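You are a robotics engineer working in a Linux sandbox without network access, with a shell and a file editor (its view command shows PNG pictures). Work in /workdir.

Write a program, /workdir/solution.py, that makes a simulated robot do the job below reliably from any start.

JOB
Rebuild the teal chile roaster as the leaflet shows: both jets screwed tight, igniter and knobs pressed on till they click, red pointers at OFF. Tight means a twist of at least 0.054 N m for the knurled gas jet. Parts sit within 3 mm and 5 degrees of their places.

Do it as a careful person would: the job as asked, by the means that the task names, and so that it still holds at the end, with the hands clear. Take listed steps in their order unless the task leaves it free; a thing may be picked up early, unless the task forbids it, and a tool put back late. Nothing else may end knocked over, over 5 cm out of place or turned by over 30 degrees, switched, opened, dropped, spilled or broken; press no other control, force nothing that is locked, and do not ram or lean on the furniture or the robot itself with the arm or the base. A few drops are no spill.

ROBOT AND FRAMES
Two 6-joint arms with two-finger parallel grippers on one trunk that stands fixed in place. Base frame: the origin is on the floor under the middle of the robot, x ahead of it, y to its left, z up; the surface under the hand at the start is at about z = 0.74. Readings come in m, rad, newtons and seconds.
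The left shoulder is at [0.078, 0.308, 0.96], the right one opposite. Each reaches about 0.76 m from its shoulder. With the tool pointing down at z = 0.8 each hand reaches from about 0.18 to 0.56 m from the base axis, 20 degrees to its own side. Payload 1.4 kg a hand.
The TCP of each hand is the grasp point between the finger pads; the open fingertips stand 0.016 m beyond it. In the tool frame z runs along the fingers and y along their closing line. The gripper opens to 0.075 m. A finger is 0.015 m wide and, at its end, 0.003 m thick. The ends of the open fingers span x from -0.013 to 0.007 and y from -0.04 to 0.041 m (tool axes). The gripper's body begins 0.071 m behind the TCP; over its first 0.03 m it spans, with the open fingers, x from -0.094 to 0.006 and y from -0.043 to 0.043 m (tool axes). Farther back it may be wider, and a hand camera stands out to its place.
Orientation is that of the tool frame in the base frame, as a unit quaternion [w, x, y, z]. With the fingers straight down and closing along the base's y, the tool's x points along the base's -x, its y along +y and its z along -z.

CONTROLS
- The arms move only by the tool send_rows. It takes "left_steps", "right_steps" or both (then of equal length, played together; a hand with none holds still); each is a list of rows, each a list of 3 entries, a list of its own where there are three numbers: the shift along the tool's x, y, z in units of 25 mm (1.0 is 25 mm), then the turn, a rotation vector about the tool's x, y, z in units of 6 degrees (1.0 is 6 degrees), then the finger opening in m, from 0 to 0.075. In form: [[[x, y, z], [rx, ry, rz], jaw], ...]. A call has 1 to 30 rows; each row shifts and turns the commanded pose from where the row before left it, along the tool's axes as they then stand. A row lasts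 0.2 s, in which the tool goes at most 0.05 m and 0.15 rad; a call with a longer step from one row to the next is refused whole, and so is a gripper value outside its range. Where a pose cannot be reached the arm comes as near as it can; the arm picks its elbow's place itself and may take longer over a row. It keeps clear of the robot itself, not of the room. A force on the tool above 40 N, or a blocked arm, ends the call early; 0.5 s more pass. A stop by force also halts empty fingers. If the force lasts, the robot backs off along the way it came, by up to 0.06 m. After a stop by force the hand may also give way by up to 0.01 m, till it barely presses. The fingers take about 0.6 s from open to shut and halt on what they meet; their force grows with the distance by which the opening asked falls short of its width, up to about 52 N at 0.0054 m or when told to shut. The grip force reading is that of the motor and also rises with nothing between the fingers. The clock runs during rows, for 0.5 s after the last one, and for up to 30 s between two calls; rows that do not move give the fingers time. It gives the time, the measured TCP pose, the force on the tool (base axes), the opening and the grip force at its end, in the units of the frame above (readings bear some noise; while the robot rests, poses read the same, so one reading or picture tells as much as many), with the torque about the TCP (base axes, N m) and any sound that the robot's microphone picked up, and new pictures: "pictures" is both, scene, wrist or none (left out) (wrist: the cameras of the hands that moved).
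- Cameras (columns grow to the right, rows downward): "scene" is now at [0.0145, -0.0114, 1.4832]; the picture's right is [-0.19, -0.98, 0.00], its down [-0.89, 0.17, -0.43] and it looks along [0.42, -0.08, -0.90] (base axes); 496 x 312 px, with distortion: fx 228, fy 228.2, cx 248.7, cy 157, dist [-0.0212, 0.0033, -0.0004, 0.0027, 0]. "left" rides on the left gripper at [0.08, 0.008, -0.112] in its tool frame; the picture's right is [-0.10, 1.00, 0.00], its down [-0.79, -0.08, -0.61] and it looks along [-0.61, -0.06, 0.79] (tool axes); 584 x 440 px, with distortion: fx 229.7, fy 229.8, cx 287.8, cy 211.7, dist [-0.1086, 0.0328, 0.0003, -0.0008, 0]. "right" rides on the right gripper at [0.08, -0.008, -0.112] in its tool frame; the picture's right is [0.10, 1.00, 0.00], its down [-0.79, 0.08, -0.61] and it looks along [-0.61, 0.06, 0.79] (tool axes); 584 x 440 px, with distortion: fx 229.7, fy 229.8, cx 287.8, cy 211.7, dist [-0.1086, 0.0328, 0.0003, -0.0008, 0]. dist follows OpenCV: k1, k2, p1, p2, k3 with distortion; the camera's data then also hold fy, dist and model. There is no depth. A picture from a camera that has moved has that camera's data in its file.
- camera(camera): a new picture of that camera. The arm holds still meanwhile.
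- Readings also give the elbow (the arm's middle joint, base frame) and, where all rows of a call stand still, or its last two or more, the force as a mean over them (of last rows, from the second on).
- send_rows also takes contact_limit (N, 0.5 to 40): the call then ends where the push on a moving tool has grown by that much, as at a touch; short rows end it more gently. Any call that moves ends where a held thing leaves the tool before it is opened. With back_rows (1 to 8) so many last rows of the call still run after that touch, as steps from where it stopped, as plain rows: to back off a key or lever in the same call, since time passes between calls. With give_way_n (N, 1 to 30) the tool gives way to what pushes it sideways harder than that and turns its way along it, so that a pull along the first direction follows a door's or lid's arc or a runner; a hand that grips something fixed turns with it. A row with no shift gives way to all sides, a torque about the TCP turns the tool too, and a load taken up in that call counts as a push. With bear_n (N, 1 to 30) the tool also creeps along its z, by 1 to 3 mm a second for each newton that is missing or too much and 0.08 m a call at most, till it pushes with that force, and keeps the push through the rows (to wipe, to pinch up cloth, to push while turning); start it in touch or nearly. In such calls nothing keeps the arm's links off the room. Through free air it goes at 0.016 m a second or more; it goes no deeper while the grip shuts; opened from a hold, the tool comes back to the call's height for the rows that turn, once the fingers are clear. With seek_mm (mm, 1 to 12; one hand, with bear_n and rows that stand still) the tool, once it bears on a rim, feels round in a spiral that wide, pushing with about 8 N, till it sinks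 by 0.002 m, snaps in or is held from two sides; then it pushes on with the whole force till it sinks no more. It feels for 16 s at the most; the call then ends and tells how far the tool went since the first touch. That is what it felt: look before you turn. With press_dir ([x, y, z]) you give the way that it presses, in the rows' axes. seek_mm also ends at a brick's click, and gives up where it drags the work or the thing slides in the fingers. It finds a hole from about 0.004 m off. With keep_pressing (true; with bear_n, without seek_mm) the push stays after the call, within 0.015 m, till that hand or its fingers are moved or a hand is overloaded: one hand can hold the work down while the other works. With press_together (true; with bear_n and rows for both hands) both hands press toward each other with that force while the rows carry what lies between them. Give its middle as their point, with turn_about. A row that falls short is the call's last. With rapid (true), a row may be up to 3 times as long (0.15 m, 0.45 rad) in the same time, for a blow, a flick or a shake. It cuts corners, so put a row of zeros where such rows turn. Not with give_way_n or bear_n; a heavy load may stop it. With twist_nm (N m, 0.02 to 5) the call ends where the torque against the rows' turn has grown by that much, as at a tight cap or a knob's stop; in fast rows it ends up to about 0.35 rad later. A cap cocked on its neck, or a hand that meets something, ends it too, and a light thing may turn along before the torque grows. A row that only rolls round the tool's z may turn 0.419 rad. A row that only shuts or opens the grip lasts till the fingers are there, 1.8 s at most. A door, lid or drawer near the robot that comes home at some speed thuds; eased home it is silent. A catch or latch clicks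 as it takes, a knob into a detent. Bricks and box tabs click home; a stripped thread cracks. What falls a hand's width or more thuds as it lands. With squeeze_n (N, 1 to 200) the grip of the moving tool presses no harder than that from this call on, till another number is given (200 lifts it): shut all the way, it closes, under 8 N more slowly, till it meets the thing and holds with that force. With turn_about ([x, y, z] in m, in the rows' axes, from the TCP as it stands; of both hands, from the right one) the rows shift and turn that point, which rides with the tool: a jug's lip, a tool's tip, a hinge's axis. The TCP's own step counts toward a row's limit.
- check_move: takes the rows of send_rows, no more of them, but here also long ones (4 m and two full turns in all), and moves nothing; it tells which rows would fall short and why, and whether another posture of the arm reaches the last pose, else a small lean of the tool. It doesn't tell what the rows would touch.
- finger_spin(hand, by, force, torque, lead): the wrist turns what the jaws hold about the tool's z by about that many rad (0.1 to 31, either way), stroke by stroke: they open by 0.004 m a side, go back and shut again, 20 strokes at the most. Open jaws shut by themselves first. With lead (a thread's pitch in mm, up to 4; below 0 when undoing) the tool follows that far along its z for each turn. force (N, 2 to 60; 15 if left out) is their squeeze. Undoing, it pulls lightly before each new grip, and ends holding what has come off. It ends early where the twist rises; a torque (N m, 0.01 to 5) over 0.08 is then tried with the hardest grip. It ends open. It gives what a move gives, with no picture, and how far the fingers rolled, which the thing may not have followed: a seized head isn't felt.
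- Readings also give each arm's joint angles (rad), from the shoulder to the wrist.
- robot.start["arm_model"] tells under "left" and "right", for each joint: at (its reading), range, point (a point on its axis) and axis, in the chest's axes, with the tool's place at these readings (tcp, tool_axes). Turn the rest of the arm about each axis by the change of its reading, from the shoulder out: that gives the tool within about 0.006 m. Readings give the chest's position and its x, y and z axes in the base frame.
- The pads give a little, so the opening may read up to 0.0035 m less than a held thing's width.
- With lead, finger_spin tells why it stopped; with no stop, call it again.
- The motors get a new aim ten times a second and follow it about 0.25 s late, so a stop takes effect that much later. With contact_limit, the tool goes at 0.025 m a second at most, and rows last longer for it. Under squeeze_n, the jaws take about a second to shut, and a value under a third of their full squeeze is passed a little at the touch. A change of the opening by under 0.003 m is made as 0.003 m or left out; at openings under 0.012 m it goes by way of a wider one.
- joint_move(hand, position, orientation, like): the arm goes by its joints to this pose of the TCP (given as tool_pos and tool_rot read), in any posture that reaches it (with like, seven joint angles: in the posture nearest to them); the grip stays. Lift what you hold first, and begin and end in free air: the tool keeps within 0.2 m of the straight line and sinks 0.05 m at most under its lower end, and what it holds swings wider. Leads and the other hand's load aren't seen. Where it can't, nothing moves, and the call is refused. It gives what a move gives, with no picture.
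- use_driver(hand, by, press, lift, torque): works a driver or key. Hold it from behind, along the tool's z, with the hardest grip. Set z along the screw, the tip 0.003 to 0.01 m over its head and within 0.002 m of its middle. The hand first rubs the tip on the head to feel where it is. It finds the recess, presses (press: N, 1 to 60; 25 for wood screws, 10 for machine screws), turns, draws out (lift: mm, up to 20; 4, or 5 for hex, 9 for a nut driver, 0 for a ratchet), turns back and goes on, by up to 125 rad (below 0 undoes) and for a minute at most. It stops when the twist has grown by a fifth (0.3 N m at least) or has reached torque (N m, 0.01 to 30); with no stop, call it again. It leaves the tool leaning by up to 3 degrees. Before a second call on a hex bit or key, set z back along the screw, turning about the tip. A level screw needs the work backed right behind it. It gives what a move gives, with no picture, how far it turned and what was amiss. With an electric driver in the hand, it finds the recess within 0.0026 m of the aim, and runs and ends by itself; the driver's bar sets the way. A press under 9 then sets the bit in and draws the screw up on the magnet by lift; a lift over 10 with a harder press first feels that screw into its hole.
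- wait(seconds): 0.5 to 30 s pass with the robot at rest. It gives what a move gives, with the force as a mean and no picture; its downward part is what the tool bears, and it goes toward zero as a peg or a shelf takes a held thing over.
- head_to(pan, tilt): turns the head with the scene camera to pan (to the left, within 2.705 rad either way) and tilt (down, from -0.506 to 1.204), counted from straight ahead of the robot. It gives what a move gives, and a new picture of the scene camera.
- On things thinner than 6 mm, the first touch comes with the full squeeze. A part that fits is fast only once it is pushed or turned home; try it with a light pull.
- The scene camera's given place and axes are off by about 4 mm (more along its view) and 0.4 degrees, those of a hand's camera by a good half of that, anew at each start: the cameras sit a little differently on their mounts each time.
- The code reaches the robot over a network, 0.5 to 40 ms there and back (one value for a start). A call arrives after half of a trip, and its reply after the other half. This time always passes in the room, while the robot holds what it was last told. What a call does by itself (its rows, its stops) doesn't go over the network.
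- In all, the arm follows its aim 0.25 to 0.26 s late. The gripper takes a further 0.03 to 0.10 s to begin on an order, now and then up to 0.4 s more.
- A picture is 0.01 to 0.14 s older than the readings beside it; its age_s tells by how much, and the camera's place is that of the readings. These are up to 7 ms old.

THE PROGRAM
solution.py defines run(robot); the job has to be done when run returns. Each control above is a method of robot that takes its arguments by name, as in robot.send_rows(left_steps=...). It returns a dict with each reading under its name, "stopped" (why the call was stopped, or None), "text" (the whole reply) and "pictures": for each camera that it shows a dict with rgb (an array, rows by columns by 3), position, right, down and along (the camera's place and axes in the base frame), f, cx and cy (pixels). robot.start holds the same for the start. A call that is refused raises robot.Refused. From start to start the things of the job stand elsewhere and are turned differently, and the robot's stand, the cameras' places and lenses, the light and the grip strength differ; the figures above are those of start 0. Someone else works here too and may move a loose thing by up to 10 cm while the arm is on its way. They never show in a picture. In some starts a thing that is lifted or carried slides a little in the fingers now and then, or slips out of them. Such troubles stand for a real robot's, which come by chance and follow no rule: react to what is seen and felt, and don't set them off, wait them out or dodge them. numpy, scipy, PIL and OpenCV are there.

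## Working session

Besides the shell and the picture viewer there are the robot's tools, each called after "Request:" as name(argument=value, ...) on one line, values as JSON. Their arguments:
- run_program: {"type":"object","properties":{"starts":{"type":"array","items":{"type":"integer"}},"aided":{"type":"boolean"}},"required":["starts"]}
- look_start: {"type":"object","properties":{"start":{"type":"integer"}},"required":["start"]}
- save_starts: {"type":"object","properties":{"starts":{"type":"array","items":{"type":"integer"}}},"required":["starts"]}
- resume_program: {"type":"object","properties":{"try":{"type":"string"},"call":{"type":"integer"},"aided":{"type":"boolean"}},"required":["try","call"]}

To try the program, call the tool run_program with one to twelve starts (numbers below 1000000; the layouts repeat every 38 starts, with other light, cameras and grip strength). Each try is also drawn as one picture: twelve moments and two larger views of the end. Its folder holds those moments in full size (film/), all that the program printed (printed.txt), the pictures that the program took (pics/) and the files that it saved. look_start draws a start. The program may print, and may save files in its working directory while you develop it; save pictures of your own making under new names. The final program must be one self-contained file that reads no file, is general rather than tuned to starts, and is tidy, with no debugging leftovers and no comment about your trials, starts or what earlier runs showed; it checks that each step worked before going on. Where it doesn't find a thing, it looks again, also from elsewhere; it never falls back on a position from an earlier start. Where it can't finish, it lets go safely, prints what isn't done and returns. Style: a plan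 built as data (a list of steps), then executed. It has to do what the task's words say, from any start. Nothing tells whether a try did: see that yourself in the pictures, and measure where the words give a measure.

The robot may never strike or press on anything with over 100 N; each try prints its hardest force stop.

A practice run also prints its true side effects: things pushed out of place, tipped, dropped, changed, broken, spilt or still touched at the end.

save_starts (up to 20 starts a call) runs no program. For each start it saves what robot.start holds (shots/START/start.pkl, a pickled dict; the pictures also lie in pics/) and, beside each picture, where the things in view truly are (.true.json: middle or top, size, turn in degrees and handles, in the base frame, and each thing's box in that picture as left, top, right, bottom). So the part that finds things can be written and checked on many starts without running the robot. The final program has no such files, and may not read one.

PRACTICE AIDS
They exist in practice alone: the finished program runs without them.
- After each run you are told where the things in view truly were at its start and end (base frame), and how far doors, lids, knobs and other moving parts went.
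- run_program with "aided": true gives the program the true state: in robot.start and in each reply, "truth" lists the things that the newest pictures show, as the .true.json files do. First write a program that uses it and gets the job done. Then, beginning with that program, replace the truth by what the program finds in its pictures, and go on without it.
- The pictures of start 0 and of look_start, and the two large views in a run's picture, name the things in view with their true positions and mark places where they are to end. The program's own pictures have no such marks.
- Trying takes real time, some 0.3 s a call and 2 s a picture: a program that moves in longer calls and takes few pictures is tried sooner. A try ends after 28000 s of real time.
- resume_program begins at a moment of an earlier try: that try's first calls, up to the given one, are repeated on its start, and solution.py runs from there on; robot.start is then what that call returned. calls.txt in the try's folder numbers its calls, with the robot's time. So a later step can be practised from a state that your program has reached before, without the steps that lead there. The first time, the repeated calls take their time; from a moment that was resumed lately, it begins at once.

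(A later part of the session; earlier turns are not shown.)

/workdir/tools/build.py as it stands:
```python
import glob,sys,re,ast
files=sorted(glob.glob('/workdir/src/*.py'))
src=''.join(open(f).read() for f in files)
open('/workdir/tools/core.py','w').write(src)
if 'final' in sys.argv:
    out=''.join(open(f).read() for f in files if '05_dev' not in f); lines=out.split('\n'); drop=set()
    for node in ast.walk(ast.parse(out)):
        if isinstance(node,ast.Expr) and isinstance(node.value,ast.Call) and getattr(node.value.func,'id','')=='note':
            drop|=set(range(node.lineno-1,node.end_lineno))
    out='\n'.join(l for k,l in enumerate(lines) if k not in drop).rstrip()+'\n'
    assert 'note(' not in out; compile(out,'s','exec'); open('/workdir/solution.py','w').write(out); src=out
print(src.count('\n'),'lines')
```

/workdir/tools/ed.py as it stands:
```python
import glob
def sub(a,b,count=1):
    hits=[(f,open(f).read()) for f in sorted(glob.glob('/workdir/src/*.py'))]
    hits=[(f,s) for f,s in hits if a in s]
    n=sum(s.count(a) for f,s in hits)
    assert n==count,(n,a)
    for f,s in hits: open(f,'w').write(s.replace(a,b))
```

View /tmp/m.png

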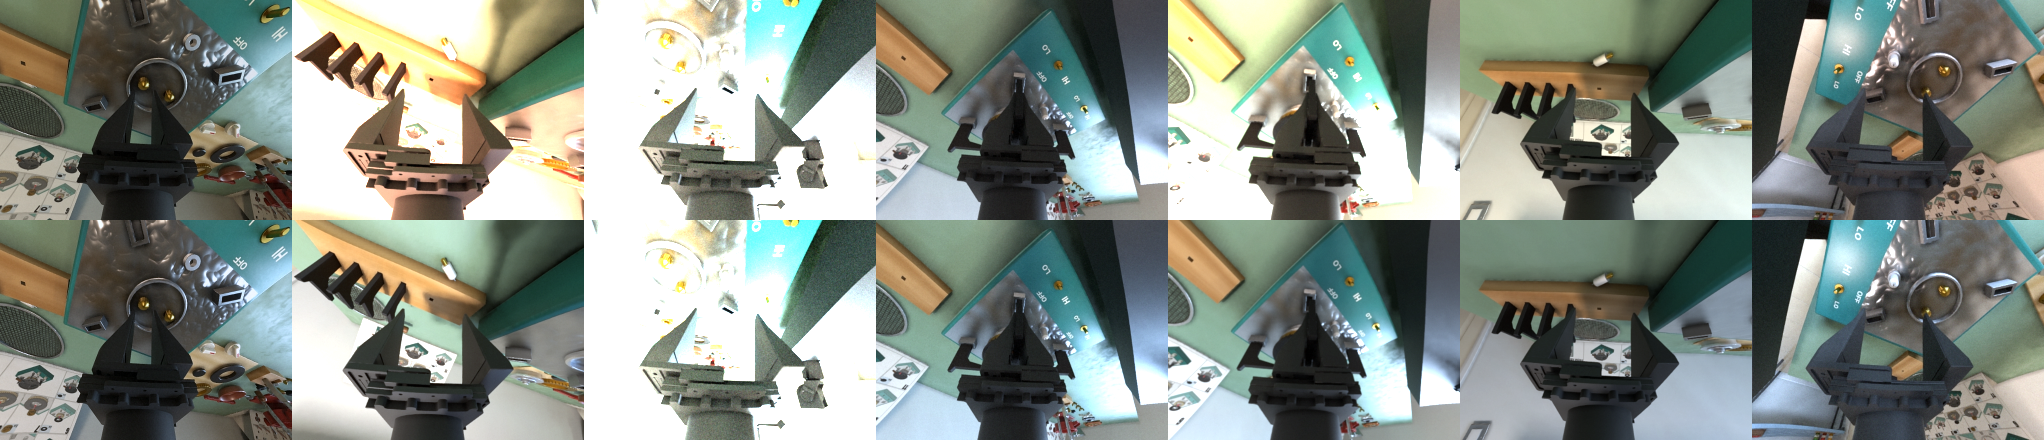

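```bash
cd /workdir && cat > /tmp/wb.py <<'EOF'
import glob,cv2,numpy as np
TG=np.array([106,128,110],np.float32); out=[]; gs=[]
for s in range(200,212):
    fs=sorted(glob.glob(f'/workdir/runs/058_start{s}/pics/*t.png'))[::3]; ch=[]
    for f in fs:
        rgb=cv2.GaussianBlur(cv2.imread(f)[...,::-1].astype(np.float32),(0,0),0.7)[::2,::2]; r,g,b=cv2.split(rgb)
        a=((g>1.1*r)&(g>1.02*b)|(g>1.02*r)&(g>1.15*b)&(g<1.45*b))&(g<1.5*r); m=[np.median(np.vstack([rgb[k][::5],[TG]*50]),0) for k in (a,a&(g>48))]
        ch.append((m[1][1]/m[0][1],f,m)); gs.append([m[0][1],m[1][1]])
    c,f,m=max(ch,key=lambda c:c[0]); print(s,len(fs),sum(c[0]>1.25 for c in ch),np.median([c[0] for c in ch]).round(3),m[0].round(),m[1].round())
    if c>1.2:
        im=cv2.resize(cv2.imread(f),(219,165)).astype(np.float32); out.append(np.vstack([im]+[np.clip(im*(TG/x)[::-1],0,255) for x in m]))
print(np.percentile(gs,(1,5,25,50,75,99),axis=0).round().T)
cv2.imwrite('/tmp/m.png',np.uint8(np.hstack(out)))
EOF
timeout 40 python /tmp/wb.py
```

```text
200 47 6 1.055 [16. 19. 16.] [100. 114. 102.]
201 55 2 1.029 [23. 26. 22.] [106. 128. 110.]
202 38 4 1.033 [33. 38. 33.] [145. 173. 150.]
203 38 3 1.03 [26. 29. 27.] [106. 128. 113.]
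204 44 2 1.023 [58. 67. 57.] [101. 122. 100.]
205 16 2 1.034 [47. 61. 57.] [ 99. 123. 108.]
206 36 3 1.021 [78. 96. 84.] [113. 130. 107.]
207 46 7 1.024 [18. 22. 20.] [ 87. 111. 106.]
208 44 1 1.012 [17. 18. 16.] [106. 128. 110.]
209 38 3 1.022 [27. 33. 31.] [111. 128. 115.]
210 67 2 1.026 [27. 30. 29.] [56. 64. 54.]
211 35 3 1.023 [56. 68. 60.] [ 87. 109.  98.]
[[ 30.  74. 109. 126. 143. 176.]
 [ 84.  97. 117. 129. 150. 179.]]
```

View /tmp/m.png

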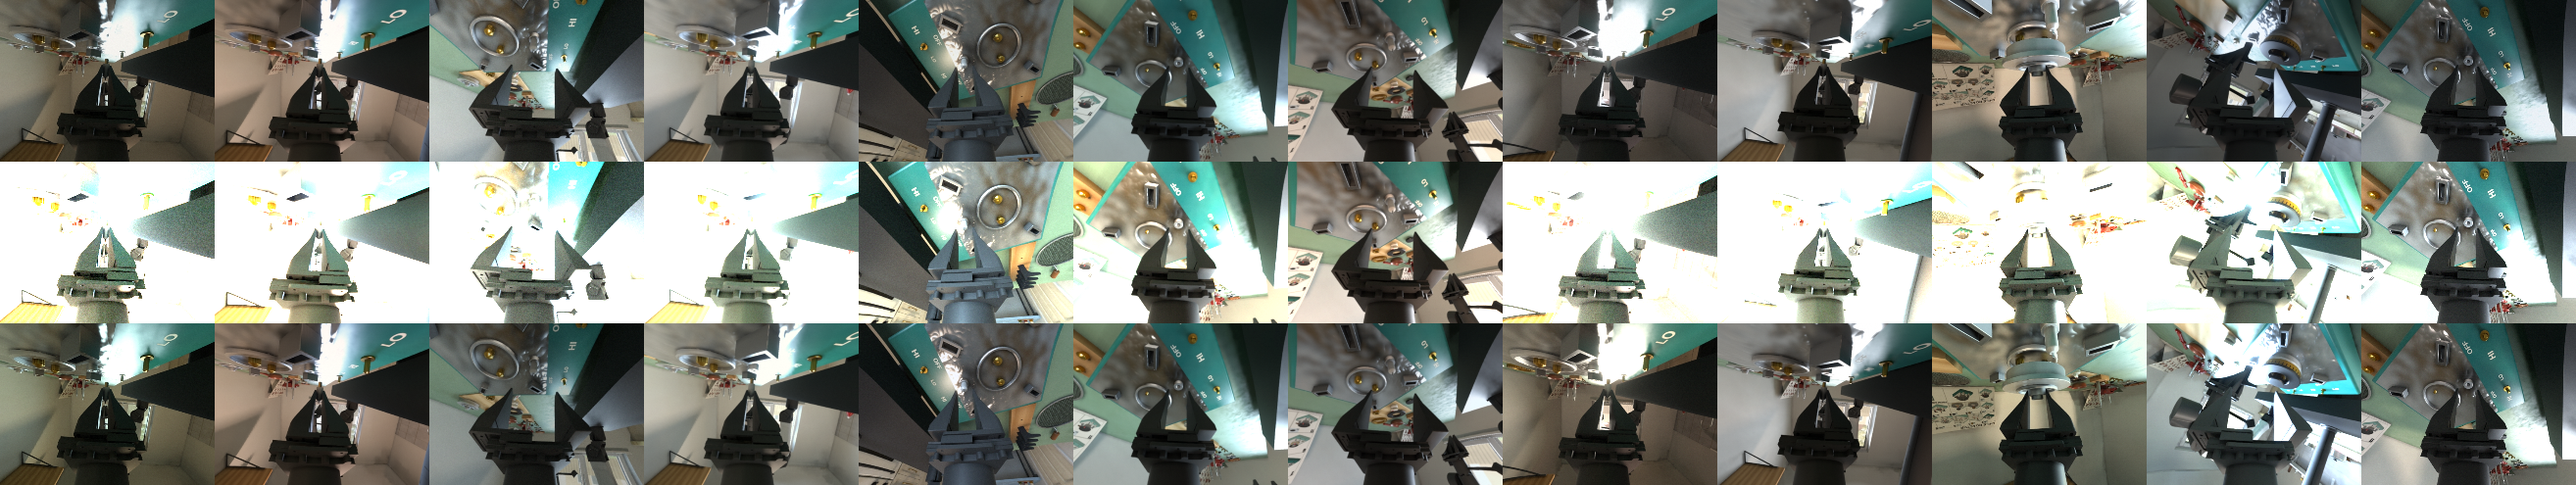

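```bash
cd /workdir && cat > /tmp/e5.py <<'EOF'
from ed import sub
sub('''    green, warm_green = (g > 1.1 * r) & (g > 1.02 * b), (g > 1.02 * r) & (g > 1.15 * b)
    table = rgb[(green | warm_green) & (g < 1.5 * r)]
''','''    green, warm_green = (g > 1.1 * r) & (g > 1.02 * b), (g > 1.02 * r) & (g > 1.15 * b) & (g < 1.45 * b)
    table = rgb[(green | warm_green) & (g < 1.5 * r) & (g > 48)]    # darker greens are the camera's grain
''')
EOF
PYTHONPATH=$PYTHONPATH:/workdir/tools python /tmp/e5.py && python tools/build.py final && python /tmp/lint.py && cp solution.py solution_059.py && rm -rf src_059 && cp -r src src_059 && timeout 20 python /tmp/t201.py | head -4
SECS=$(( $(date -d '17:47:30' +%s) - $(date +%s) - 15 ))
cat >> solution.py <<EOF


import time
_T0, _run = time.time(), run


class CutOff(Exception):
    pass


class _Timed:
    def __init__(self, robot):
        self._robot, self.start, self.Refused = robot, robot.start, robot.Refused

    def __getattr__(self, name):
        if time.time() - _T0 > $SECS:
            raise CutOff("practice time is over")
        return getattr(self._robot, name)


def run(robot):
    _run(_Timed(robot))
EOF
python -c "compile(open('/workdir/solution.py').read(),'s','exec')"; grep -n "_T0 >" solution.py
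```

```text
2639 lines
unused globals ['run']
uncalled run
unused edges {'eye'}
unread attrs set()
long []
[]
117 [ 353. -297. 1000.] 16744 1
    [ 652. -432.  740.] True [ 645. -430.  755.] 94 0.86 355 1.18 True
135 [ 393. -432. 1018.] 17810 1
    [ 652. -438.  740.] True [ 641. -430.  751.] 94 0.85 465 1.28 True
2655:        if time.time() - _T0 > 4310:
Traceback (most recent call last):
  File "/tmp/t201.py", line 21, in <module>
    print('   ',g[:3,3].round(),iv,fit.pose[:3,3].round(),round(yaw_of(fit.pose)),round(fit.score,2),fit.count,SCREEN.likeness(shot,fit.pose)[0].round(2),SCREEN.best_turn(shot,fit.pose)[1],flush=True)
    ~~~~~^^^^^^^^^^^^^^^^^^^^^^^^^^^^^^^^^^^^^^^^^^^^^^^^^^^^^^^^^^^^^^^^^^^^^^^^^^^^^^^^^^^^^^^^^^^^^^^^^^^^^^^^^^^^^^^^^^^^^^^^^^^^^^^^^^^^^^^^^^^^^^^^^^^^^^^^^^^^^^^^^^^^^^^^^^^^^^^^^^^^^^^^^^^^^^^
BrokenPipeError: [Errno 32] Broken pipe
Exception ignored on flushing sys.stdout:
BrokenPipeError: [Errno 32] Broken pipe
```

Request:
run_program(starts=[212,213,214,215,216,217,218,219,220,221,222,223])

```text
start 212: the program ran to its end; ended at 2214 s after 1197 calls; force stops 0; side effects: none; picture: runs/059_start212/film.png
truly, at the start (base frame, m): chile roaster middle [0.589, -0.054, 0.779], turned -88.0 degrees; burner body middle [0.734, 0.174, 0.767], turned -98.0 degrees; large flame ring middle [0.697, 0.317, 0.753], turned -90.0 degrees; large flame cover middle [0.464, 0.328, 0.752], turned 109.0 degrees; small flame ring middle [0.433, 0.203, 0.747], turned -166.0 degrees; small flame cover middle [0.587, 0.257, 0.753], turned -60.0 degrees; pan support middle [0.514, -0.415, 0.784], turned -180.0 degrees; pan support middle [0.514, -0.455, 0.784], turned -180.0 degrees; roasting screen middle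 [0.672, -0.35, 0.758], turned -90.0 degrees; knurled gas jet middle [0.472, -0.235, 0.77], turned -90.0 degrees; knurled gas jet middle [0.518, -0.235, 0.77], turned -90.0 degrees; spark igniter middle [0.495, -0.285, 0.769], turned -90.0 degrees; gas knob middle [0.478, 0.14, 0.76], turned -28.0 degrees; gas knob middle [0.599, 0.188, 0.76], turned 9.0 degrees; mill spindle middle [0.495, 0.448, 0.838], turned -90.0 degrees; crank washer middle [0.495, 0.498, 0.778], turned -90.0 degrees
truly, at the end (base frame, m): chile roaster middle [0.334, -0.057, 0.779], turned -96.0 degrees; burner body middle [0.355, -0.059, 0.822], turned -94.0 degrees; large flame cover middle [0.354, -0.059, 0.838], turned 10.0 degrees; small flame ring middle [0.356, -0.059, 0.843], turned 32.0 degrees; small flame cover middle [0.356, -0.059, 0.851], turned -65.0 degrees; pan support middle [0.418, -0.008, 0.839], turned 39.0 degrees; pan support middle [0.407, -0.122, 0.839], turned -51.0 degrees; pan support middle [0.305, 0.004, 0.839], turned 129.0 degrees; pan support middle [0.293, -0.111, 0.839], turned -141.0 degrees; roasting screen middle [0.351, -0.095, 0.888], turned -95.0 degrees; spark igniter middle [0.282, -0.052, 0.817], turned -93.0 degrees; gas knob middle [0.224, 0.009, 0.816], turned -96.0 degrees; gas knob middle [0.213, -0.1, 0.816], turned -97.0 degrees; mill spindle middle [0.495, 0.448, 0.838], turned -90.0 degrees; crank washer middle [0.495, 0.498, 0.778], turned -90.0 degrees; spindle block middle [0.495, 0.47, 0.758], turned -90.0 degrees
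Done: screw in the left gas jet.
Trouble: the gas jet is not where it was.
Done: screw in the right gas jet.
Done: press in the igniter.
Done: set the burner body over the jets.
Done: set on the large flame ring.
Done: set on the large flame cover.
Done: set on the small flame ring.
Done: set on the small flame cover.
Done: put in the back left pan support.
Done: put in the back right pan support.
Trouble: the pan support does not go into its seat.
Done: put in the front left pan support.
Done: put in the front right pan support.
Done: press on the left knob.
Done: press on the right knob.
Trouble: the roasting screen does not sit right.
Done: lay the screen on the supports.

start 213: the program ran to its end; ended at 1856 s after 1012 calls; force stops 0; side effects: none; picture: runs/059_start213/film.png
truly, at the start (base frame, m): chile roaster middle [0.61, -0.107, 0.779], turned 88.0 degrees; burner body middle [0.699, 0.112, 0.767], turned -90.0 degrees; large flame ring middle [0.699, 0.258, 0.753], turned -90.0 degrees; large flame cover middle [0.55, 0.256, 0.752], turned -90.0 degrees; small flame ring middle [0.582, 0.074, 0.753], turned -90.0 degrees; small flame cover middle [0.556, 0.136, 0.753], turned 163.0 degrees; pan support middle [0.515, -0.398, 0.784], turned -178.0 degrees; pan support middle [0.517, -0.438, 0.784], turned -178.0 degrees; pan support middle [0.518, -0.478, 0.784], turned -178.0 degrees; pan support middle [0.52, -0.518, 0.784], turned -178.0 degrees; roasting screen middle [0.672, -0.4, 0.758], turned -90.0 degrees; knurled gas jet middle [0.514, -0.298, 0.77], turned -88.0 degrees; spark igniter middle [0.435, -0.371, 0.746], turned 143.0 degrees; gas knob middle [0.468, 0.106, 0.76], turned -135.0 degrees; gas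 knob middle [0.389, 0.182, 0.754], turned 137.0 degrees; mill spindle middle [0.495, 0.398, 0.838], turned -90.0 degrees
truly, at the end (base frame, m): chile roaster middle [0.345, -0.102, 0.779], turned 95.0 degrees; burner body middle [0.323, -0.104, 0.822], turned 92.0 degrees; large flame ring middle [0.323, -0.106, 0.831], turned 139.0 degrees; large flame cover middle [0.323, -0.106, 0.838], turned -165.0 degrees; small flame ring middle [0.324, -0.105, 0.843], turned -175.0 degrees; small flame cover middle [0.324, -0.105, 0.851], turned 108.0 degrees; pan support middle [0.261, -0.051, 0.839], turned 140.0 degrees; pan support middle [0.271, -0.166, 0.839], turned -130.0 degrees; pan support middle [0.385, -0.156, 0.839], turned -40.0 degrees; pan support middle [0.376, -0.042, 0.839], turned 50.0 degrees; roasting screen middle [0.321, -0.069, 0.888], turned 95.0 degrees; spark igniter middle [0.397, -0.098, 0.817], turned 130.0 degrees; gas knob middle [0.457, -0.038, 0.816], turned 95.0 degrees; gas knob middle [0.466, -0.147, 0.816], turned 95.0 degrees; mill spindle middle [0.495, 0.398, 0.838], turned -90.0 degrees; crank washer middle [0.495, 0.448, 0.778], turned -90.0 degrees
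Done: screw in the left gas jet.
Done: screw in the right gas jet.
Done: press in the igniter.
Done: set the burner body over the jets.
Done: set on the large flame ring.
Done: set on the large flame cover.
Done: set on the small flame ring.
Done: set on the small flame cover.
Done: put in the back left pan support.
Done: put in the back right pan support.
Done: put in the front left pan support.
Done: put in the front right pan support.
Done: press on the left knob.
Done: press on the right knob.
Trouble: stopped in row 4 (right hand): the held thing left the tool.
Trouble: stopped in row 4 (right hand): the held thing left the tool.
Trouble: the roasting screen does not sit right.
Done: lay the screen on the supports.

start 214: the program crashed; ended at 2504 s after 1350 calls; force stops 0; side effects: none; picture: runs/059_start214/film.png
truly, at the start (base frame, m): chile roaster middle [0.554, -0.101, 0.779], turned -87.0 degrees; burner body middle [0.647, 0.121, 0.767], turned -90.0 degrees; large flame ring middle [0.647, 0.267, 0.753], turned -90.0 degrees; large flame cover middle [0.498, 0.265, 0.752], turned -90.0 degrees; small flame ring middle [0.342, 0.259, 0.747], turned -54.0 degrees; small flame cover middle [0.53, 0.155, 0.753], turned -90.0 degrees; pan support middle [0.468, -0.38, 0.784], turned 178.0 degrees; pan support middle [0.467, -0.42, 0.784], turned 178.0 degrees; pan support middle [0.466, -0.46, 0.784], turned 178.0 degrees; pan support middle [0.464, -0.5, 0.784], turned 178.0 degrees; roasting screen middle [0.623, -0.398, 0.758], turned -91.0 degrees; knurled gas jet middle [0.429, -0.279, 0.77], turned -92.0 degrees; knurled gas jet middle [0.475, -0.28, 0.77], turned -92.0 degrees; spark igniter middle [0.4, -0.307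, 0.746], turned -110.0 degrees; gas knob middle [0.485, 0.078, 0.76], turned -69.0 degrees; gas knob middle [0.445, 0.159, 0.76], turned -125.0 degrees
truly, at the end (base frame, m): chile roaster middle [0.337, -0.102, 0.779], turned -94.0 degrees; burner body middle [0.359, -0.102, 0.822], turned -94.0 degrees; large flame cover middle [0.359, -0.102, 0.838], turned -152.0 degrees; small flame cover middle [0.359, -0.102, 0.851], turned -138.0 degrees; pan support middle [0.419, -0.05, 0.839], turned 41.0 degrees; pan support middle [0.412, -0.164, 0.839], turned -49.0 degrees; pan support middle [0.241, -0.372, 0.744], turned -23.0 degrees; pan support middle [0.305, -0.042, 0.839], turned 131.0 degrees; roasting screen middle [0.623, -0.398, 0.758], turned -91.0 degrees; spark igniter middle [0.285, -0.098, 0.817], turned -71.0 degrees; gas knob middle [0.485, 0.078, 0.76], turned -69.0 degrees; gas knob middle [0.445, 0.159, 0.76], turned -125.0 degrees; parts stand middle [0.449, -0.39, 0.751], turned -92.0 degrees; mill spindle middle [0.445, 0.398, 0.838], turned -90.0 degrees; crank washer middle [0.445, 0.448, 0.778], turned -90.0 degrees; spindle block middle [0.445, 0.42, 0.758], turned -90.0 degrees
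Done: screw in the left gas jet.
Trouble: the gas jet is not where it was.
Done: screw in the right gas jet.
Done: press in the igniter.
Done: set the burner body over the jets.
Done: set on the large flame ring.
Done: set on the large flame cover.
Done: set on the small flame ring.
Done: set on the small flame cover.
Done: put in the back left pan support.
Done: put in the back right pan support.
Trouble: the pan support has moved in the fingers.
Trouble: something is in the fingers' way.
Trouble: something is in the fingers' way.
Trouble: the fingers did not close on the part.
Trouble: something is in the fingers' way.
Done: put in the front left pan support.
Trouble: the pan support lies where no hand can take it.
Trouble: the pan support is not where it was.
Traceback (most recent call last):
  File "solution.py", line 2661, in run
    _run(_Timed(robot))
    ~~~~^^^^^^^^^^^^^^^
  File "solution.py", line 2631, in run
    persist(bench, do_step, step)
    ~~~~~~~^^^^^^^^^^^^^^^^^^^^^^
  File "solution.py", line 2610, in persist
    return work(bench, *arguments)
  File "solution.py", line 2574, in do_step
    (deliver if bench.carrier else fetch)(bench, step)
    ~~~~~~~~~~~~~~~~~~~~~~~~~~~~~~~~~~~~~^^^^^^^^^^^^^
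  File "solution.py", line 2110, in fetch
    pick(bench, route)
    ~~~~^^^^^^^^^^^^^^
  File "solution.py", line 2066, in pick
    reached = close_on(arm, grip, grasp, height)
  File "solution.py", line 2020, in close_on
    arm.grip(0, squeeze_n=grip.squeeze)
    ~~~~~~~~^^^^^^^^^^^^^^^^^^^^^^^^^^^
  File "solution.py", line 1323, in grip
    self.play([self.command], **options)
    ~~~~~~~~~^^^^^^^^^^^^^^^^^^^^^^^^^^^
  File "solution.py", line 1227, in play
    self.take(self.robot.send_rows(**self.rows(piece), **options))
              ^^^^^^^^^^^^^^^^^^^^
  File "solution.py", line 2656, in __getattr__
    raise CutOff("practice time is over")
<run_path>.CutOff: practice time is over

start 215: the program crashed; ended at 2434 s after 1310 calls; force stops 0; side effects: none; picture: runs/059_start215/film.png
truly, at the start (base frame, m): chile roaster middle [0.539, 0.094, 0.779], turned -88.0 degrees; burner body middle [0.707, 0.326, 0.767], turned 176.0 degrees; large flame ring middle [0.68, 0.459, 0.753], turned 2.0 degrees; large flame cover middle [0.401, 0.472, 0.751], turned -169.0 degrees; small flame ring middle [0.536, 0.327, 0.753], turned 45.0 degrees; small flame cover middle [0.519, 0.496, 0.753], turned 148.0 degrees; pan support middle [0.464, -0.185, 0.784], turned -180.0 degrees; pan support middle [0.464, -0.225, 0.784], turned -180.0 degrees; pan support middle [0.464, -0.265, 0.784], turned -180.0 degrees; pan support middle [0.464, -0.305, 0.784], turned -180.0 degrees; roasting screen middle [0.617, -0.2, 0.758], turned -90.0 degrees; knurled gas jet middle [0.422, -0.085, 0.77], turned -90.0 degrees; knurled gas jet middle [0.468, -0.085, 0.77], turned -90.0 degrees; spark igniter middle [0.39, -0.124, 0.746], turned -92.0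 degrees; gas knob middle [0.414, 0.292, 0.76], turned 117.0 degrees; gas knob middle [0.445, 0.359, 0.76], turned -125.0 degrees
truly, at the end (base frame, m): chile roaster middle [0.337, 0.097, 0.779], turned -83.0 degrees; burner body middle [0.359, 0.101, 0.822], turned 97.0 degrees; large flame cover middle [0.359, 0.1, 0.838], turned -87.0 degrees; small flame cover middle [0.359, 0.099, 0.851], turned -85.0 degrees; pan support middle [0.295, 0.149, 0.839], turned 142.0 degrees; pan support middle [0.309, 0.035, 0.839], turned -128.0 degrees; pan support middle [0.409, 0.163, 0.839], turned 52.0 degrees; pan support middle [0.423, 0.05, 0.839], turned -38.0 degrees; roasting screen middle [0.603, -0.261, 0.758], turned -90.0 degrees; spark igniter middle [0.286, 0.09, 0.817], turned -134.0 degrees; gas knob middle [0.229, 0.028, 0.816], turned -83.0 degrees; gas knob middle [0.215, 0.137, 0.816], turned -81.0 degrees; parts stand middle [0.445, -0.195, 0.751], turned -90.0 degrees
Trouble: the gas jet does not sit right.
Trouble: the gas jet does not sit right.
Done: screw in the left gas jet.
Done: screw in the right gas jet.
Done: press in the igniter.
Done: set the burner body over the jets.
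Done: set on the large flame ring.
Done: set on the large flame cover.
Done: set on the small flame ring.
Done: set on the small flame cover.
Done: put in the back left pan support.
Done: put in the back right pan support.
Done: put in the front left pan support.
Done: put in the front right pan support.
Done: press on the left knob.
Done: press on the right knob.
Trouble: the roasting screen is not where it was.
Trouble: no roasting screen is to be found.
Traceback (most recent call last):
  File "solution.py", line 2661, in run
    _run(_Timed(robot))
    ~~~~^^^^^^^^^^^^^^^
  File "solution.py", line 2631, in run
    persist(bench, do_step, step)
    ~~~~~~~^^^^^^^^^^^^^^^^^^^^^^
  File "solution.py", line 2610, in persist
    return work(bench, *arguments)
  File "solution.py", line 2574, in do_step
    (deliver if bench.carrier else fetch)(bench, step)
    ~~~~~~~~~~~~~~~~~~~~~~~~~~~~~~~~~~~~~^^^^^^^^^^^^^
  File "solution.py", line 2106, in fetch
    route = min((Route(bench, part, step) for part in bench.search(step.kind)), key=rank)
                                                      ~~~~~~~~~~~~^^^^^^^^^^^
  File "solution.py", line 1667, in search
    self.take_stock(arm, shot := self.look(arm, point, 260 + kind.radius / 4))
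                                 ~~~~~~~~~^^^^^^^^^^^^^^^^^^^^^^^^^^^^^^^^^^^
  File "solution.py", line 1453, in look
    arm.follow(path)
    ~~~~~~~~~~^^^^^^
  File "solution.py", line 1262, in follow
    self.play(self.paced(path, pace))
    ~~~~~~~~~^^^^^^^^^^^^^^^^^^^^^^^^
  File "solution.py", line 1227, in play
    self.take(self.robot.send_rows(**self.rows(piece), **options))
              ^^^^^^^^^^^^^^^^^^^^
  File "solution.py", line 2656, in __getattr__
    raise CutOff("practice time is over")
<run_path>.CutOff: practice time is over

start 216: the program ran to its end; ended at 1875 s after 1055 calls; force stops 0; side effects: none; picture: runs/059_start216/film.png
truly, at the start (base frame, m): chile roaster middle [0.623, 0.103, 0.779], turned -88.0 degrees; burner body middle [0.697, 0.321, 0.767], turned -90.0 degrees; large flame ring middle [0.697, 0.467, 0.753], turned -90.0 degrees; large flame cover middle [0.548, 0.465, 0.752], turned -90.0 degrees; small flame ring middle [0.58, 0.283, 0.753], turned -90.0 degrees; small flame cover middle [0.58, 0.355, 0.753], turned -90.0 degrees; pan support middle [0.514, -0.185, 0.784], turned -180.0 degrees; pan support middle [0.514, -0.225, 0.784], turned -180.0 degrees; pan support middle [0.514, -0.265, 0.784], turned -180.0 degrees; pan support middle [0.514, -0.305, 0.784], turned -180.0 degrees; roasting screen middle [0.669, -0.201, 0.758], turned -89.0 degrees; knurled gas jet middle [0.472, -0.085, 0.77], turned -90.0 degrees; knurled gas jet middle [0.518, -0.085, 0.77], turned -90.0 degrees; spark igniter middle [0.441, -0.159, 0.746], turned -105.0 degrees; gas knob middle [0.448, 0.285, 0.758], turned 67.0 degrees; gas knob middle [0.404, 0.391, 0.754], turned -112.0 degrees
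truly, at the end (base frame, m): chile roaster middle [0.336, 0.117, 0.779], turned -80.0 degrees; burner body middle [0.357, 0.122, 0.822], turned -80.0 degrees; large flame cover middle [0.355, 0.121, 0.838], turned 12.0 degrees; small flame ring middle [0.358, 0.122, 0.843], turned -80.0 degrees; small flame cover middle [0.358, 0.122, 0.851], turned -80.0 degrees; pan support middle [0.312, 0.054, 0.839], turned -125.0 degrees; pan support middle [0.291, 0.167, 0.839], turned 145.0 degrees; pan support middle [0.424, 0.075, 0.839], turned -35.0 degrees; pan support middle [0.404, 0.188, 0.839], turned 55.0 degrees; roasting screen middle [0.365, 0.084, 0.888], turned -80.0 degrees; spark igniter middle [0.285, 0.108, 0.817], turned -82.0 degrees; gas knob middle [0.232, 0.042, 0.816], turned -80.0 degrees; gas knob middle [0.212, 0.15, 0.816], turned -79.0 degrees; mill spindle middle [0.495, 0.598, 0.838], turned -90.0 degrees; spindle block middle [0.495, 0.62, 0.758], turned -90.0 degrees; crank washer middle [0.495, 0.648, 0.778], turned -90.0 degrees
Done: screw in the left gas jet.
Done: screw in the right gas jet.
Done: press in the igniter.
Done: set the burner body over the jets.
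Trouble: stopped in row 6 (left hand): the held thing left the tool.
Done: set on the large flame ring.
Done: set on the large flame cover.
Done: set on the small flame ring.
Done: set on the small flame cover.
Done: put in the back left pan support.
Done: put in the back right pan support.
Done: put in the front left pan support.
Done: put in the front right pan support.
Done: press on the left knob.
Done: press on the right knob.
Done: lay the screen on the supports.

start 217: the program ran to its end; ended at 1746 s after 958 calls; force stops 0; side effects: none; picture: runs/059_start217/film.png
truly, at the start (base frame, m): chile roaster middle [0.541, 0.047, 0.779], turned -96.0 degrees; burner body middle [0.647, 0.271, 0.767], turned -90.0 degrees; large flame ring middle [0.647, 0.417, 0.753], turned -90.0 degrees; large flame cover middle [0.498, 0.415, 0.752], turned -90.0 degrees; small flame ring middle [0.53, 0.233, 0.753], turned -90.0 degrees; small flame cover middle [0.53, 0.305, 0.753], turned -90.0 degrees; pan support middle [0.464, -0.235, 0.784], turned -180.0 degrees; pan support middle [0.464, -0.275, 0.784], turned -180.0 degrees; pan support middle [0.464, -0.315, 0.784], turned -180.0 degrees; pan support middle [0.464, -0.355, 0.784], turned -180.0 degrees; roasting screen middle [0.622, -0.25, 0.758], turned -90.0 degrees; knurled gas jet middle [0.422, -0.135, 0.77], turned -90.0 degrees; knurled gas jet middle [0.468, -0.135, 0.77], turned -90.0 degrees; spark igniter middle [0.504, -0.165, 0.746], turned -133.0 degrees; gas knob middle [0.445, 0.237, 0.76], turned -65.0 degrees; gas knob middle [0.445, 0.309, 0.76], turned -125.0 degrees
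truly, at the end (base frame, m): chile roaster middle [0.335, 0.046, 0.779], turned -91.0 degrees; burner body middle [0.357, 0.046, 0.822], turned -90.0 degrees; large flame cover middle [0.357, 0.046, 0.838], turned -92.0 degrees; small flame cover middle [0.356, 0.046, 0.851], turned -90.0 degrees; pan support middle [0.299, -0.011, 0.839], turned -136.0 degrees; pan support middle [0.3, 0.103, 0.839], turned 134.0 degrees; pan support middle [0.415, 0.103, 0.839], turned 44.0 degrees; pan support middle [0.414, -0.012, 0.839], turned -46.0 degrees; roasting screen middle [0.356, 0.009, 0.888], turned -89.0 degrees; spark igniter middle [0.283, 0.046, 0.817], turned -82.0 degrees; gas knob middle [0.218, -0.008, 0.816], turned -91.0 degrees; gas knob middle [0.219, 0.102, 0.816], turned -90.0 degrees; mill spindle middle [0.445, 0.548, 0.838], turned -90.0 degrees; crank washer middle [0.445, 0.598, 0.778], turned -90.0 degrees; spindle block middle [0.445, 0.57, 0.758], turned -90.0 degrees; parts stand middle [0.445, -0.245, 0.751], turned -90.0 degrees
Done: screw in the left gas jet.
Done: screw in the right gas jet.
Done: press in the igniter.
Done: set the burner body over the jets.
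Done: set on the large flame ring.
Done: set on the large flame cover.
Done: set on the small flame ring.
Done: set on the small flame cover.
Done: put in the back left pan support.
Done: put in the back right pan support.
Done: put in the front left pan support.
Done: put in the front right pan support.
Done: press on the left knob.
Done: press on the right knob.
Done: lay the screen on the supports.

start 218: the program ran to its end; ended at 1760 s after 981 calls; force stops 0; side effects: none; picture: runs/059_start218/film.png
truly, at the start (base frame, m): chile roaster middle [0.543, -0.005, 0.779], turned -92.0 degrees; burner body middle [0.719, 0.224, 0.767], turned 166.0 degrees; large flame ring middle [0.647, 0.367, 0.753], turned -90.0 degrees; large flame cover middle [0.498, 0.365, 0.752], turned -90.0 degrees; small flame ring middle [0.536, 0.265, 0.753], turned 78.0 degrees; small flame cover middle [0.377, 0.357, 0.747], turned 35.0 degrees; pan support middle [0.464, -0.285, 0.784], turned 178.0 degrees; pan support middle [0.463, -0.325, 0.784], turned 178.0 degrees; pan support middle [0.461, -0.365, 0.784], turned 178.0 degrees; pan support middle [0.46, -0.405, 0.784], turned 178.0 degrees; roasting screen middle [0.619, -0.306, 0.758], turned -91.0 degrees; knurled gas jet middle [0.426, -0.183, 0.77], turned -92.0 degrees; knurled gas jet middle [0.472, -0.185, 0.77], turned -92.0 degrees; spark igniter middle [0.447, -0.234, 0.769], turned -92.0 degrees; gas knob middle [0.494, 0.18, 0.76], turned -156.0 degrees; gas knob middle [0.417, 0.256, 0.76], turned -79.0 degrees
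truly, at the end (base frame, m): chile roaster middle [0.339, -0.012, 0.779], turned -95.0 degrees; burner body middle [0.36, -0.012, 0.822], turned 85.0 degrees; large flame ring middle [0.361, -0.012, 0.831], turned 173.0 degrees; large flame cover middle [0.361, -0.012, 0.838], turned -157.0 degrees; small flame ring middle [0.36, -0.012, 0.843], turned 43.0 degrees; small flame cover middle [0.361, -0.012, 0.851], turned -121.0 degrees; pan support middle [0.298, -0.066, 0.839], turned -140.0 degrees; pan support middle [0.308, 0.048, 0.839], turned 130.0 degrees; pan support middle [0.422, 0.039, 0.839], turned 40.0 degrees; pan support middle [0.413, -0.076, 0.839], turned -50.0 degrees; roasting screen middle [0.356, -0.051, 0.888], turned -94.0 degrees; spark igniter middle [0.287, -0.007, 0.817], turned -96.0 degrees; gas knob middle [0.218, -0.057, 0.816], turned -94.0 degrees; gas knob middle [0.228, 0.053, 0.816], turned -94.0 degrees; mill spindle middle [0.445, 0.498, 0.838], turned -90.0 degrees; crank washer middle [0.445, 0.548, 0.778], turned -90.0 degrees
Done: screw in the left gas jet.
Done: screw in the right gas jet.
Done: press in the igniter.
Trouble: the fingers did not close on the part.
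Trouble: stopped in row 7 (left hand): the held thing left the tool.
Done: set the burner body over the jets.
Done: set on the large flame ring.
Done: set on the large flame cover.
Done: set on the small flame ring.
Done: set on the small flame cover.
Done: put in the back left pan support.
Done: put in the back right pan support.
Done: put in the front left pan support.
Done: put in the front right pan support.
Done: press on the left knob.
Done: press on the right knob.
Done: lay the screen on the supports.

start 219: the program ran to its end; ended at 2142 s after 1149 calls; force stops 0; side effects: none; picture: runs/059_start219/film.png
truly, at the start (base frame, m): chile roaster middle [0.57, -0.002, 0.779], turned -89.0 degrees; burner body middle [0.647, 0.221, 0.767], turned -90.0 degrees; large flame ring middle [0.647, 0.367, 0.753], turned -90.0 degrees; large flame cover middle [0.498, 0.365, 0.752], turned -90.0 degrees; small flame ring middle [0.53, 0.183, 0.753], turned -90.0 degrees; small flame cover middle [0.343, 0.345, 0.747], turned 90.0 degrees; pan support middle [0.464, -0.285, 0.784], turned -180.0 degrees; pan support middle [0.464, -0.325, 0.784], turned -180.0 degrees; pan support middle [0.464, -0.365, 0.784], turned -180.0 degrees; pan support middle [0.464, -0.405, 0.784], turned -180.0 degrees; roasting screen middle [0.622, -0.3, 0.758], turned -90.0 degrees; knurled gas jet middle [0.422, -0.185, 0.77], turned -90.0 degrees; knurled gas jet middle [0.468, -0.185, 0.77], turned -90.0 degrees; spark igniter middle [0.497, -0.229, 0.746], turned -88.0 degrees; gas knob middle [0.445, 0.187, 0.76], turned -65.0 degrees; gas knob middle [0.483, 0.254, 0.76], turned 62.0 degrees
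truly, at the end (base frame, m): chile roaster middle [0.334, 0.002, 0.779], turned -85.0 degrees; burner body middle [0.356, 0.003, 0.822], turned -85.0 degrees; large flame cover middle [0.355, 0.003, 0.838], turned -88.0 degrees; small flame ring middle [0.356, 0.003, 0.843], turned 69.0 degrees; small flame cover middle [0.357, 0.003, 0.851], turned 126.0 degrees; pan support middle [0.408, 0.066, 0.839], turned 50.0 degrees; pan support middle [0.418, -0.048, 0.839], turned -40.0 degrees; pan support middle [0.293, 0.055, 0.839], turned 140.0 degrees; pan support middle [0.304, -0.059, 0.839], turned -130.0 degrees; roasting screen middle [0.358, -0.033, 0.888], turned -83.0 degrees; spark igniter middle [0.282, -0.003, 0.817], turned 140.0 degrees; gas knob middle [0.213, 0.046, 0.816], turned -86.0 degrees; gas knob middle [0.223, -0.063, 0.816], turned -84.0 degrees; mill spindle middle [0.445, 0.498, 0.838], turned -90.0 degrees; crank washer middle [0.445, 0.548, 0.778], turned -90.0 degrees; spindle block middle [0.445, 0.52, 0.758], turned -90.0 degrees
Done: screw in the left gas jet.
Done: screw in the right gas jet.
Trouble: the igniter is not where it was.
Done: press in the igniter.
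Done: set the burner body over the jets.
Done: set on the large flame ring.
Done: set on the large flame cover.
Done: set on the small flame ring.
Done: set on the small flame cover.
Done: put in the back left pan support.
Done: put in the back right pan support.
Done: put in the front left pan support.
Done: put in the front right pan support.
Done: press on the left knob.
Done: press on the right knob.
Trouble: stopped in row 14 (right hand): the held thing left the tool.
Trouble: stopped in row 3 (right hand): the held thing left the tool.
Done: lay the screen on the supports.

start 220: the program ran to its end; ended at 1887 s after 1042 calls; force stops 0; side effects: none; picture: runs/059_start220/film.png
truly, at the start (base frame, m): chile roaster middle [0.569, -0.002, 0.779], turned -91.0 degrees; burner body middle [0.647, 0.221, 0.767], turned -90.0 degrees; large flame ring middle [0.647, 0.367, 0.753], turned -90.0 degrees; large flame cover middle [0.498, 0.365, 0.752], turned -90.0 degrees; small flame ring middle [0.53, 0.183, 0.753], turned -90.0 degrees; small flame cover middle [0.53, 0.255, 0.753], turned -90.0 degrees; pan support middle [0.464, -0.285, 0.784], turned -180.0 degrees; pan support middle [0.464, -0.325, 0.784], turned -180.0 degrees; pan support middle [0.464, -0.365, 0.784], turned -180.0 degrees; pan support middle [0.464, -0.405, 0.784], turned -180.0 degrees; roasting screen middle [0.623, -0.3, 0.758], turned -90.0 degrees; knurled gas jet middle [0.422, -0.185, 0.77], turned -90.0 degrees; knurled gas jet middle [0.468, -0.185, 0.77], turned -90.0 degrees; spark igniter middle [0.445, -0.235, 0.769], turned -90.0 degrees; gas knob middle [0.445, 0.187, 0.76], turned -65.0 degrees; gas knob middle [0.347, 0.296,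 0.754], turned 75.0 degrees
truly, at the end (base frame, m): chile roaster middle [0.334, -0.004, 0.779], turned -96.0 degrees; burner body middle [0.356, -0.005, 0.822], turned -95.0 degrees; large flame ring middle [0.356, -0.006, 0.831], turned -96.0 degrees; large flame cover middle [0.355, -0.006, 0.838], turned -96.0 degrees; small flame ring middle [0.355, -0.005, 0.843], turned -95.0 degrees; small flame cover middle [0.355, -0.006, 0.851], turned 25.0 degrees; pan support middle [0.293, -0.058, 0.839], turned -141.0 degrees; pan support middle [0.304, 0.056, 0.839], turned 129.0 degrees; pan support middle [0.418, 0.045, 0.839], turned 39.0 degrees; pan support middle [0.407, -0.069, 0.839], turned -51.0 degrees; roasting screen middle [0.351, -0.042, 0.888], turned -95.0 degrees; spark igniter middle [0.282, 0.001, 0.817], turned -100.0 degrees; gas knob middle [0.224, 0.062, 0.816], turned -96.0 degrees; gas knob middle [0.213, -0.048, 0.816], turned -96.0 degrees; mill spindle middle [0.445, 0.498, 0.838], turned -90.0 degrees; crank washer middle [0.445, 0.548, 0.778], turned -90.0 degrees
Done: screw in the left gas jet.
Done: screw in the right gas jet.
Done: press in the igniter.
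Done: set the burner body over the jets.
Done: set on the large flame ring.
Done: set on the large flame cover.
Done: set on the small flame ring.
Done: set on the small flame cover.
Done: put in the back left pan support.
Done: put in the back right pan support.
Trouble: the pan support has moved in the fingers.
Done: put in the front left pan support.
Done: put in the front right pan support.
Done: press on the left knob.
Done: press on the right knob.
Trouble: the roasting screen does not sit right.
Done: lay the screen on the supports.

start 221: the program ran to its end; ended at 2139 s after 1162 calls; force stops 0; side effects: none; picture: runs/059_start221/film.png
truly, at the start (base frame, m): chile roaster middle [0.573, 0.0, 0.779], turned -90.0 degrees; burner body middle [0.647, 0.221, 0.767], turned -90.0 degrees; large flame ring middle [0.647, 0.367, 0.753], turned -90.0 degrees; large flame cover middle [0.498, 0.365, 0.752], turned -90.0 degrees; small flame ring middle [0.378, 0.204, 0.747], turned 166.0 degrees; small flame cover middle [0.53, 0.255, 0.753], turned -90.0 degrees; pan support middle [0.469, -0.289, 0.784], turned 177.0 degrees; pan support middle [0.467, -0.329, 0.784], turned 177.0 degrees; pan support middle [0.465, -0.369, 0.784], turned 177.0 degrees; pan support middle [0.463, -0.409, 0.784], turned 177.0 degrees; roasting screen middle [0.622, -0.3, 0.758], turned -90.0 degrees; knurled gas jet middle [0.432, -0.187, 0.77], turned -93.0 degrees; knurled gas jet middle [0.478, -0.189, 0.77], turned -93.0 degrees; spark igniter middle [0.398, -0.252, 0.746], turned -104.0 degrees; gas knob middle [0.445, 0.187, 0.76], turned -65.0 degrees; gas knob middle [0.445, 0.259, 0.76], turned -125.0 degrees
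truly, at the end (base frame, m): chile roaster middle [0.336, 0.006, 0.779], turned -84.0 degrees; burner body middle [0.359, 0.009, 0.822], turned -84.0 degrees; large flame ring middle [0.359, 0.007, 0.831], turned -86.0 degrees; large flame cover middle [0.359, 0.007, 0.838], turned -87.0 degrees; small flame ring middle [0.36, 0.009, 0.843], turned 163.0 degrees; small flame cover middle [0.36, 0.009, 0.851], turned 29.0 degrees; pan support middle [0.421, -0.042, 0.839], turned -39.0 degrees; pan support middle [0.409, 0.072, 0.839], turned 51.0 degrees; pan support middle [0.295, 0.06, 0.839], turned 141.0 degrees; pan support middle [0.307, -0.055, 0.839], turned -129.0 degrees; roasting screen middle [0.362, -0.028, 0.888], turned -84.0 degrees; spark igniter middle [0.284, 0.001, 0.817], turned -93.0 degrees; gas knob middle [0.226, -0.061, 0.816], turned -82.0 degrees; gas knob middle [0.215, 0.049, 0.816], turned -83.0 degrees; mill spindle middle [0.445, 0.498, 0.838], turned -90.0 degrees; crank washer middle [0.445, 0.548, 0.778], turned -90.0 degrees
Done: screw in the left gas jet.
Done: screw in the right gas jet.
Done: press in the igniter.
Done: set the burner body over the jets.
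Done: set on the large flame ring.
Done: set on the large flame cover.
Done: set on the small flame ring.
Trouble: the small flame cover does not sit right.
Trouble: the small flame cover does not sit right.
Trouble: the small flame cover does not sit right.
Trouble: the small flame cover does not sit right.
Done: set on the small flame cover.
Done: put in the back left pan support.
Done: put in the back right pan support.
Done: put in the front left pan support.
Done: put in the front right pan support.
Done: press on the left knob.
Done: press on the right knob.
Trouble: the roasting screen is not where it was.
Done: lay the screen on the supports.

start 222: the program ran to its end; ended at 1818 s after 1004 calls; force stops 0; side effects: none; picture: runs/059_start222/film.png
truly, at the start (base frame, m): chile roaster middle [0.573, 0.05, 0.779], turned -90.0 degrees; burner body middle [0.657, 0.265, 0.767], turned 25.0 degrees; large flame ring middle [0.7, 0.423, 0.753], turned -176.0 degrees; large flame cover middle [0.498, 0.415, 0.752], turned -90.0 degrees; small flame ring middle [0.392, 0.395, 0.75], turned -7.0 degrees; small flame cover middle [0.515, 0.288, 0.753], turned -143.0 degrees; pan support middle [0.464, -0.235, 0.784], turned -180.0 degrees; pan support middle [0.464, -0.275, 0.784], turned -180.0 degrees; pan support middle [0.464, -0.315, 0.784], turned -180.0 degrees; pan support middle [0.464, -0.355, 0.784], turned -180.0 degrees; roasting screen middle [0.622, -0.25, 0.758], turned -90.0 degrees; knurled gas jet middle [0.422, -0.135, 0.77], turned -90.0 degrees; knurled gas jet middle [0.468, -0.135, 0.77], turned -90.0 degrees; spark igniter middle [0.497, -0.2, 0.746], turned -96.0 degrees; gas knob middle [0.39,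 0.254, 0.754], turned 118.0 degrees; gas knob middle [0.353, 0.321, 0.754], turned -77.0 degrees
truly, at the end (base frame, m): chile roaster middle [0.331, 0.055, 0.779], turned -85.0 degrees; burner body middle [0.353, 0.057, 0.822], turned -85.0 degrees; large flame cover middle [0.353, 0.057, 0.838], turned -86.0 degrees; small flame cover middle [0.352, 0.057, 0.851], turned -17.0 degrees; pan support middle [0.29, 0.109, 0.839], turned 140.0 degrees; pan support middle [0.415, 0.005, 0.839], turned -40.0 degrees; pan support middle [0.301, -0.005, 0.839], turned -130.0 degrees; pan support middle [0.405, 0.12, 0.839], turned 50.0 degrees; roasting screen middle [0.356, 0.023, 0.888], turned -85.0 degrees; spark igniter middle [0.279, 0.05, 0.817], turned -71.0 degrees; gas knob middle [0.22, -0.01, 0.816], turned -85.0 degrees; gas knob middle [0.21, 0.099, 0.816], turned -83.0 degrees; mill spindle middle [0.445, 0.548, 0.838], turned -90.0 degrees; crank washer middle [0.445, 0.598, 0.778], turned -90.0 degrees; spindle block middle [0.445, 0.57, 0.758], turned -90.0 degrees; parts stand middle [0.445, -0.244, 0.751], turned -90.0 degrees
Trouble: the gas jet is not where it was.
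Done: screw in the left gas jet.
Done: screw in the right gas jet.
Done: press in the igniter.
Done: set the burner body over the jets.
Done: set on the large flame ring.
Done: set on the large flame cover.
Done: set on the small flame ring.
Done: set on the small flame cover.
Done: put in the back left pan support.
Done: put in the back right pan support.
Done: put in the front left pan support.
Done: put in the front right pan support.
Done: press on the left knob.
Done: press on the right knob.
Done: lay the screen on the supports.

start 223: the program ran to its end; ended at 2063 s after 1049 calls; force stops 0; side effects: roaster jet1 on the floor; picture: runs/059_start223/film.png
truly, at the start (base frame, m): chile roaster middle [0.515, 0.013, 0.779], turned 91.0 degrees; burner body middle [0.647, 0.221, 0.767], turned -90.0 degrees; large flame ring middle [0.698, 0.366, 0.753], turned -14.0 degrees; large flame cover middle [0.538, 0.367, 0.752], turned -100.0 degrees; small flame ring middle [0.53, 0.183, 0.753], turned -90.0 degrees; small flame cover middle [0.53, 0.255, 0.753], turned -90.0 degrees; pan support middle [0.466, -0.295, 0.784], turned -177.0 degrees; pan support middle [0.469, -0.335, 0.784], turned -177.0 degrees; pan support middle [0.471, -0.375, 0.784], turned -177.0 degrees; pan support middle [0.473, -0.415, 0.784], turned -177.0 degrees; roasting screen middle [0.622, -0.3, 0.758], turned -90.0 degrees; knurled gas jet middle [0.419, -0.198, 0.77], turned -87.0 degrees; knurled gas jet middle [0.465, -0.195, 0.77], turned -87.0 degrees; spark igniter middle [0.5, -0.23, 0.746], turned 133.0 degrees; gas knob middle [0.445, 0.187, 0.76], turned -65.0 degrees; gas knob middle [0.435, 0.271, 0.76], turned -92.0 degrees
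truly, at the end (base frame, m): chile roaster middle [0.347, 0.011, 0.779], turned 88.0 degrees; burner body middle [0.647, 0.221, 0.767], turned -90.0 degrees; large flame ring middle [0.698, 0.366, 0.753], turned -14.0 degrees; large flame cover middle [0.538, 0.367, 0.752], turned -100.0 degrees; small flame ring middle [0.53, 0.183, 0.753], turned -90.0 degrees; small flame cover middle [0.53, 0.255, 0.753], turned -90.0 degrees; pan support middle [0.466, -0.295, 0.784], turned -177.0 degrees; pan support middle [0.469, -0.335, 0.784], turned -177.0 degrees; pan support middle [0.471, -0.375, 0.784], turned -177.0 degrees; pan support middle [0.473, -0.415, 0.784], turned -177.0 degrees; roasting screen middle [0.622, -0.3, 0.758], turned -90.0 degrees; knurled gas jet middle [0.324, -0.01, 0.808], turned -149.0 degrees; spark igniter middle [0.5, -0.23, 0.746], turned 133.0 degrees; gas knob middle [0.445, 0.187, 0.76], turned -65.0 degrees; gas knob middle [0.435, 0.271, 0.76], turned -92.0 degrees; mill spindle middle [0.445, 0.498, 0.838], turned -90.0 degrees
Done: screw in the left gas jet.
Trouble: the gas jet does not sit right.
Trouble: no gas jet is to be found.
Trouble: no gas jet is to be found.
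Trouble: no gas jet is to be found.
Trouble: no gas jet is to be found.
Trouble: no gas jet is to be found.
Trouble: no gas jet is to be found.
Trouble: no gas jet is to be found.
Trouble: no gas jet is to be found.
Trouble: no gas jet is to be found.
Trouble: no gas jet is to be found.
Trouble: no gas jet is to be found.
Trouble: no gas jet is to be found.
Trouble: no gas jet is to be found.
Stopped, because no gas jet is to be found. Not done:
- screw in the right gas jet
- press in the igniter
- set the burner body over the jets
- set on the large flame ring
- set on the large flame cover
- set on the small flame ring
- set on the small flame cover
- put in the back left pan support
- put in the back right pan support
- put in the front left pan support
- put in the front right pan support
- press on the left knob
- press on the right knob
- lay the screen on the supports
```

```bash
cd /workdir && cp solution_059.py solution.py && tail -18 solution.py && grep -c "CutOff\|_Timed" solution.py
```

```text
        bench.park(arm)


def run(robot):
    bench, todo = Bench(robot), list(PLAN)
    try:
        for work in (get_bearings, bring_roaster, Bench.survey_parts):
            persist(bench, work)
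        for step in PLAN:
            persist(bench, do_step, step)
            todo.remove(step)
            print(f"Done: {step.name}.")
    except Trouble as trouble:
        print(f"Stopped, because {trouble}. Not done:", *(step.name for step in todo), sep="\n- ")
    try:
        persist(bench, stand_back)
    except Trouble as trouble:
        print(f"The hands are not out of the way, because {trouble}.")
0
```

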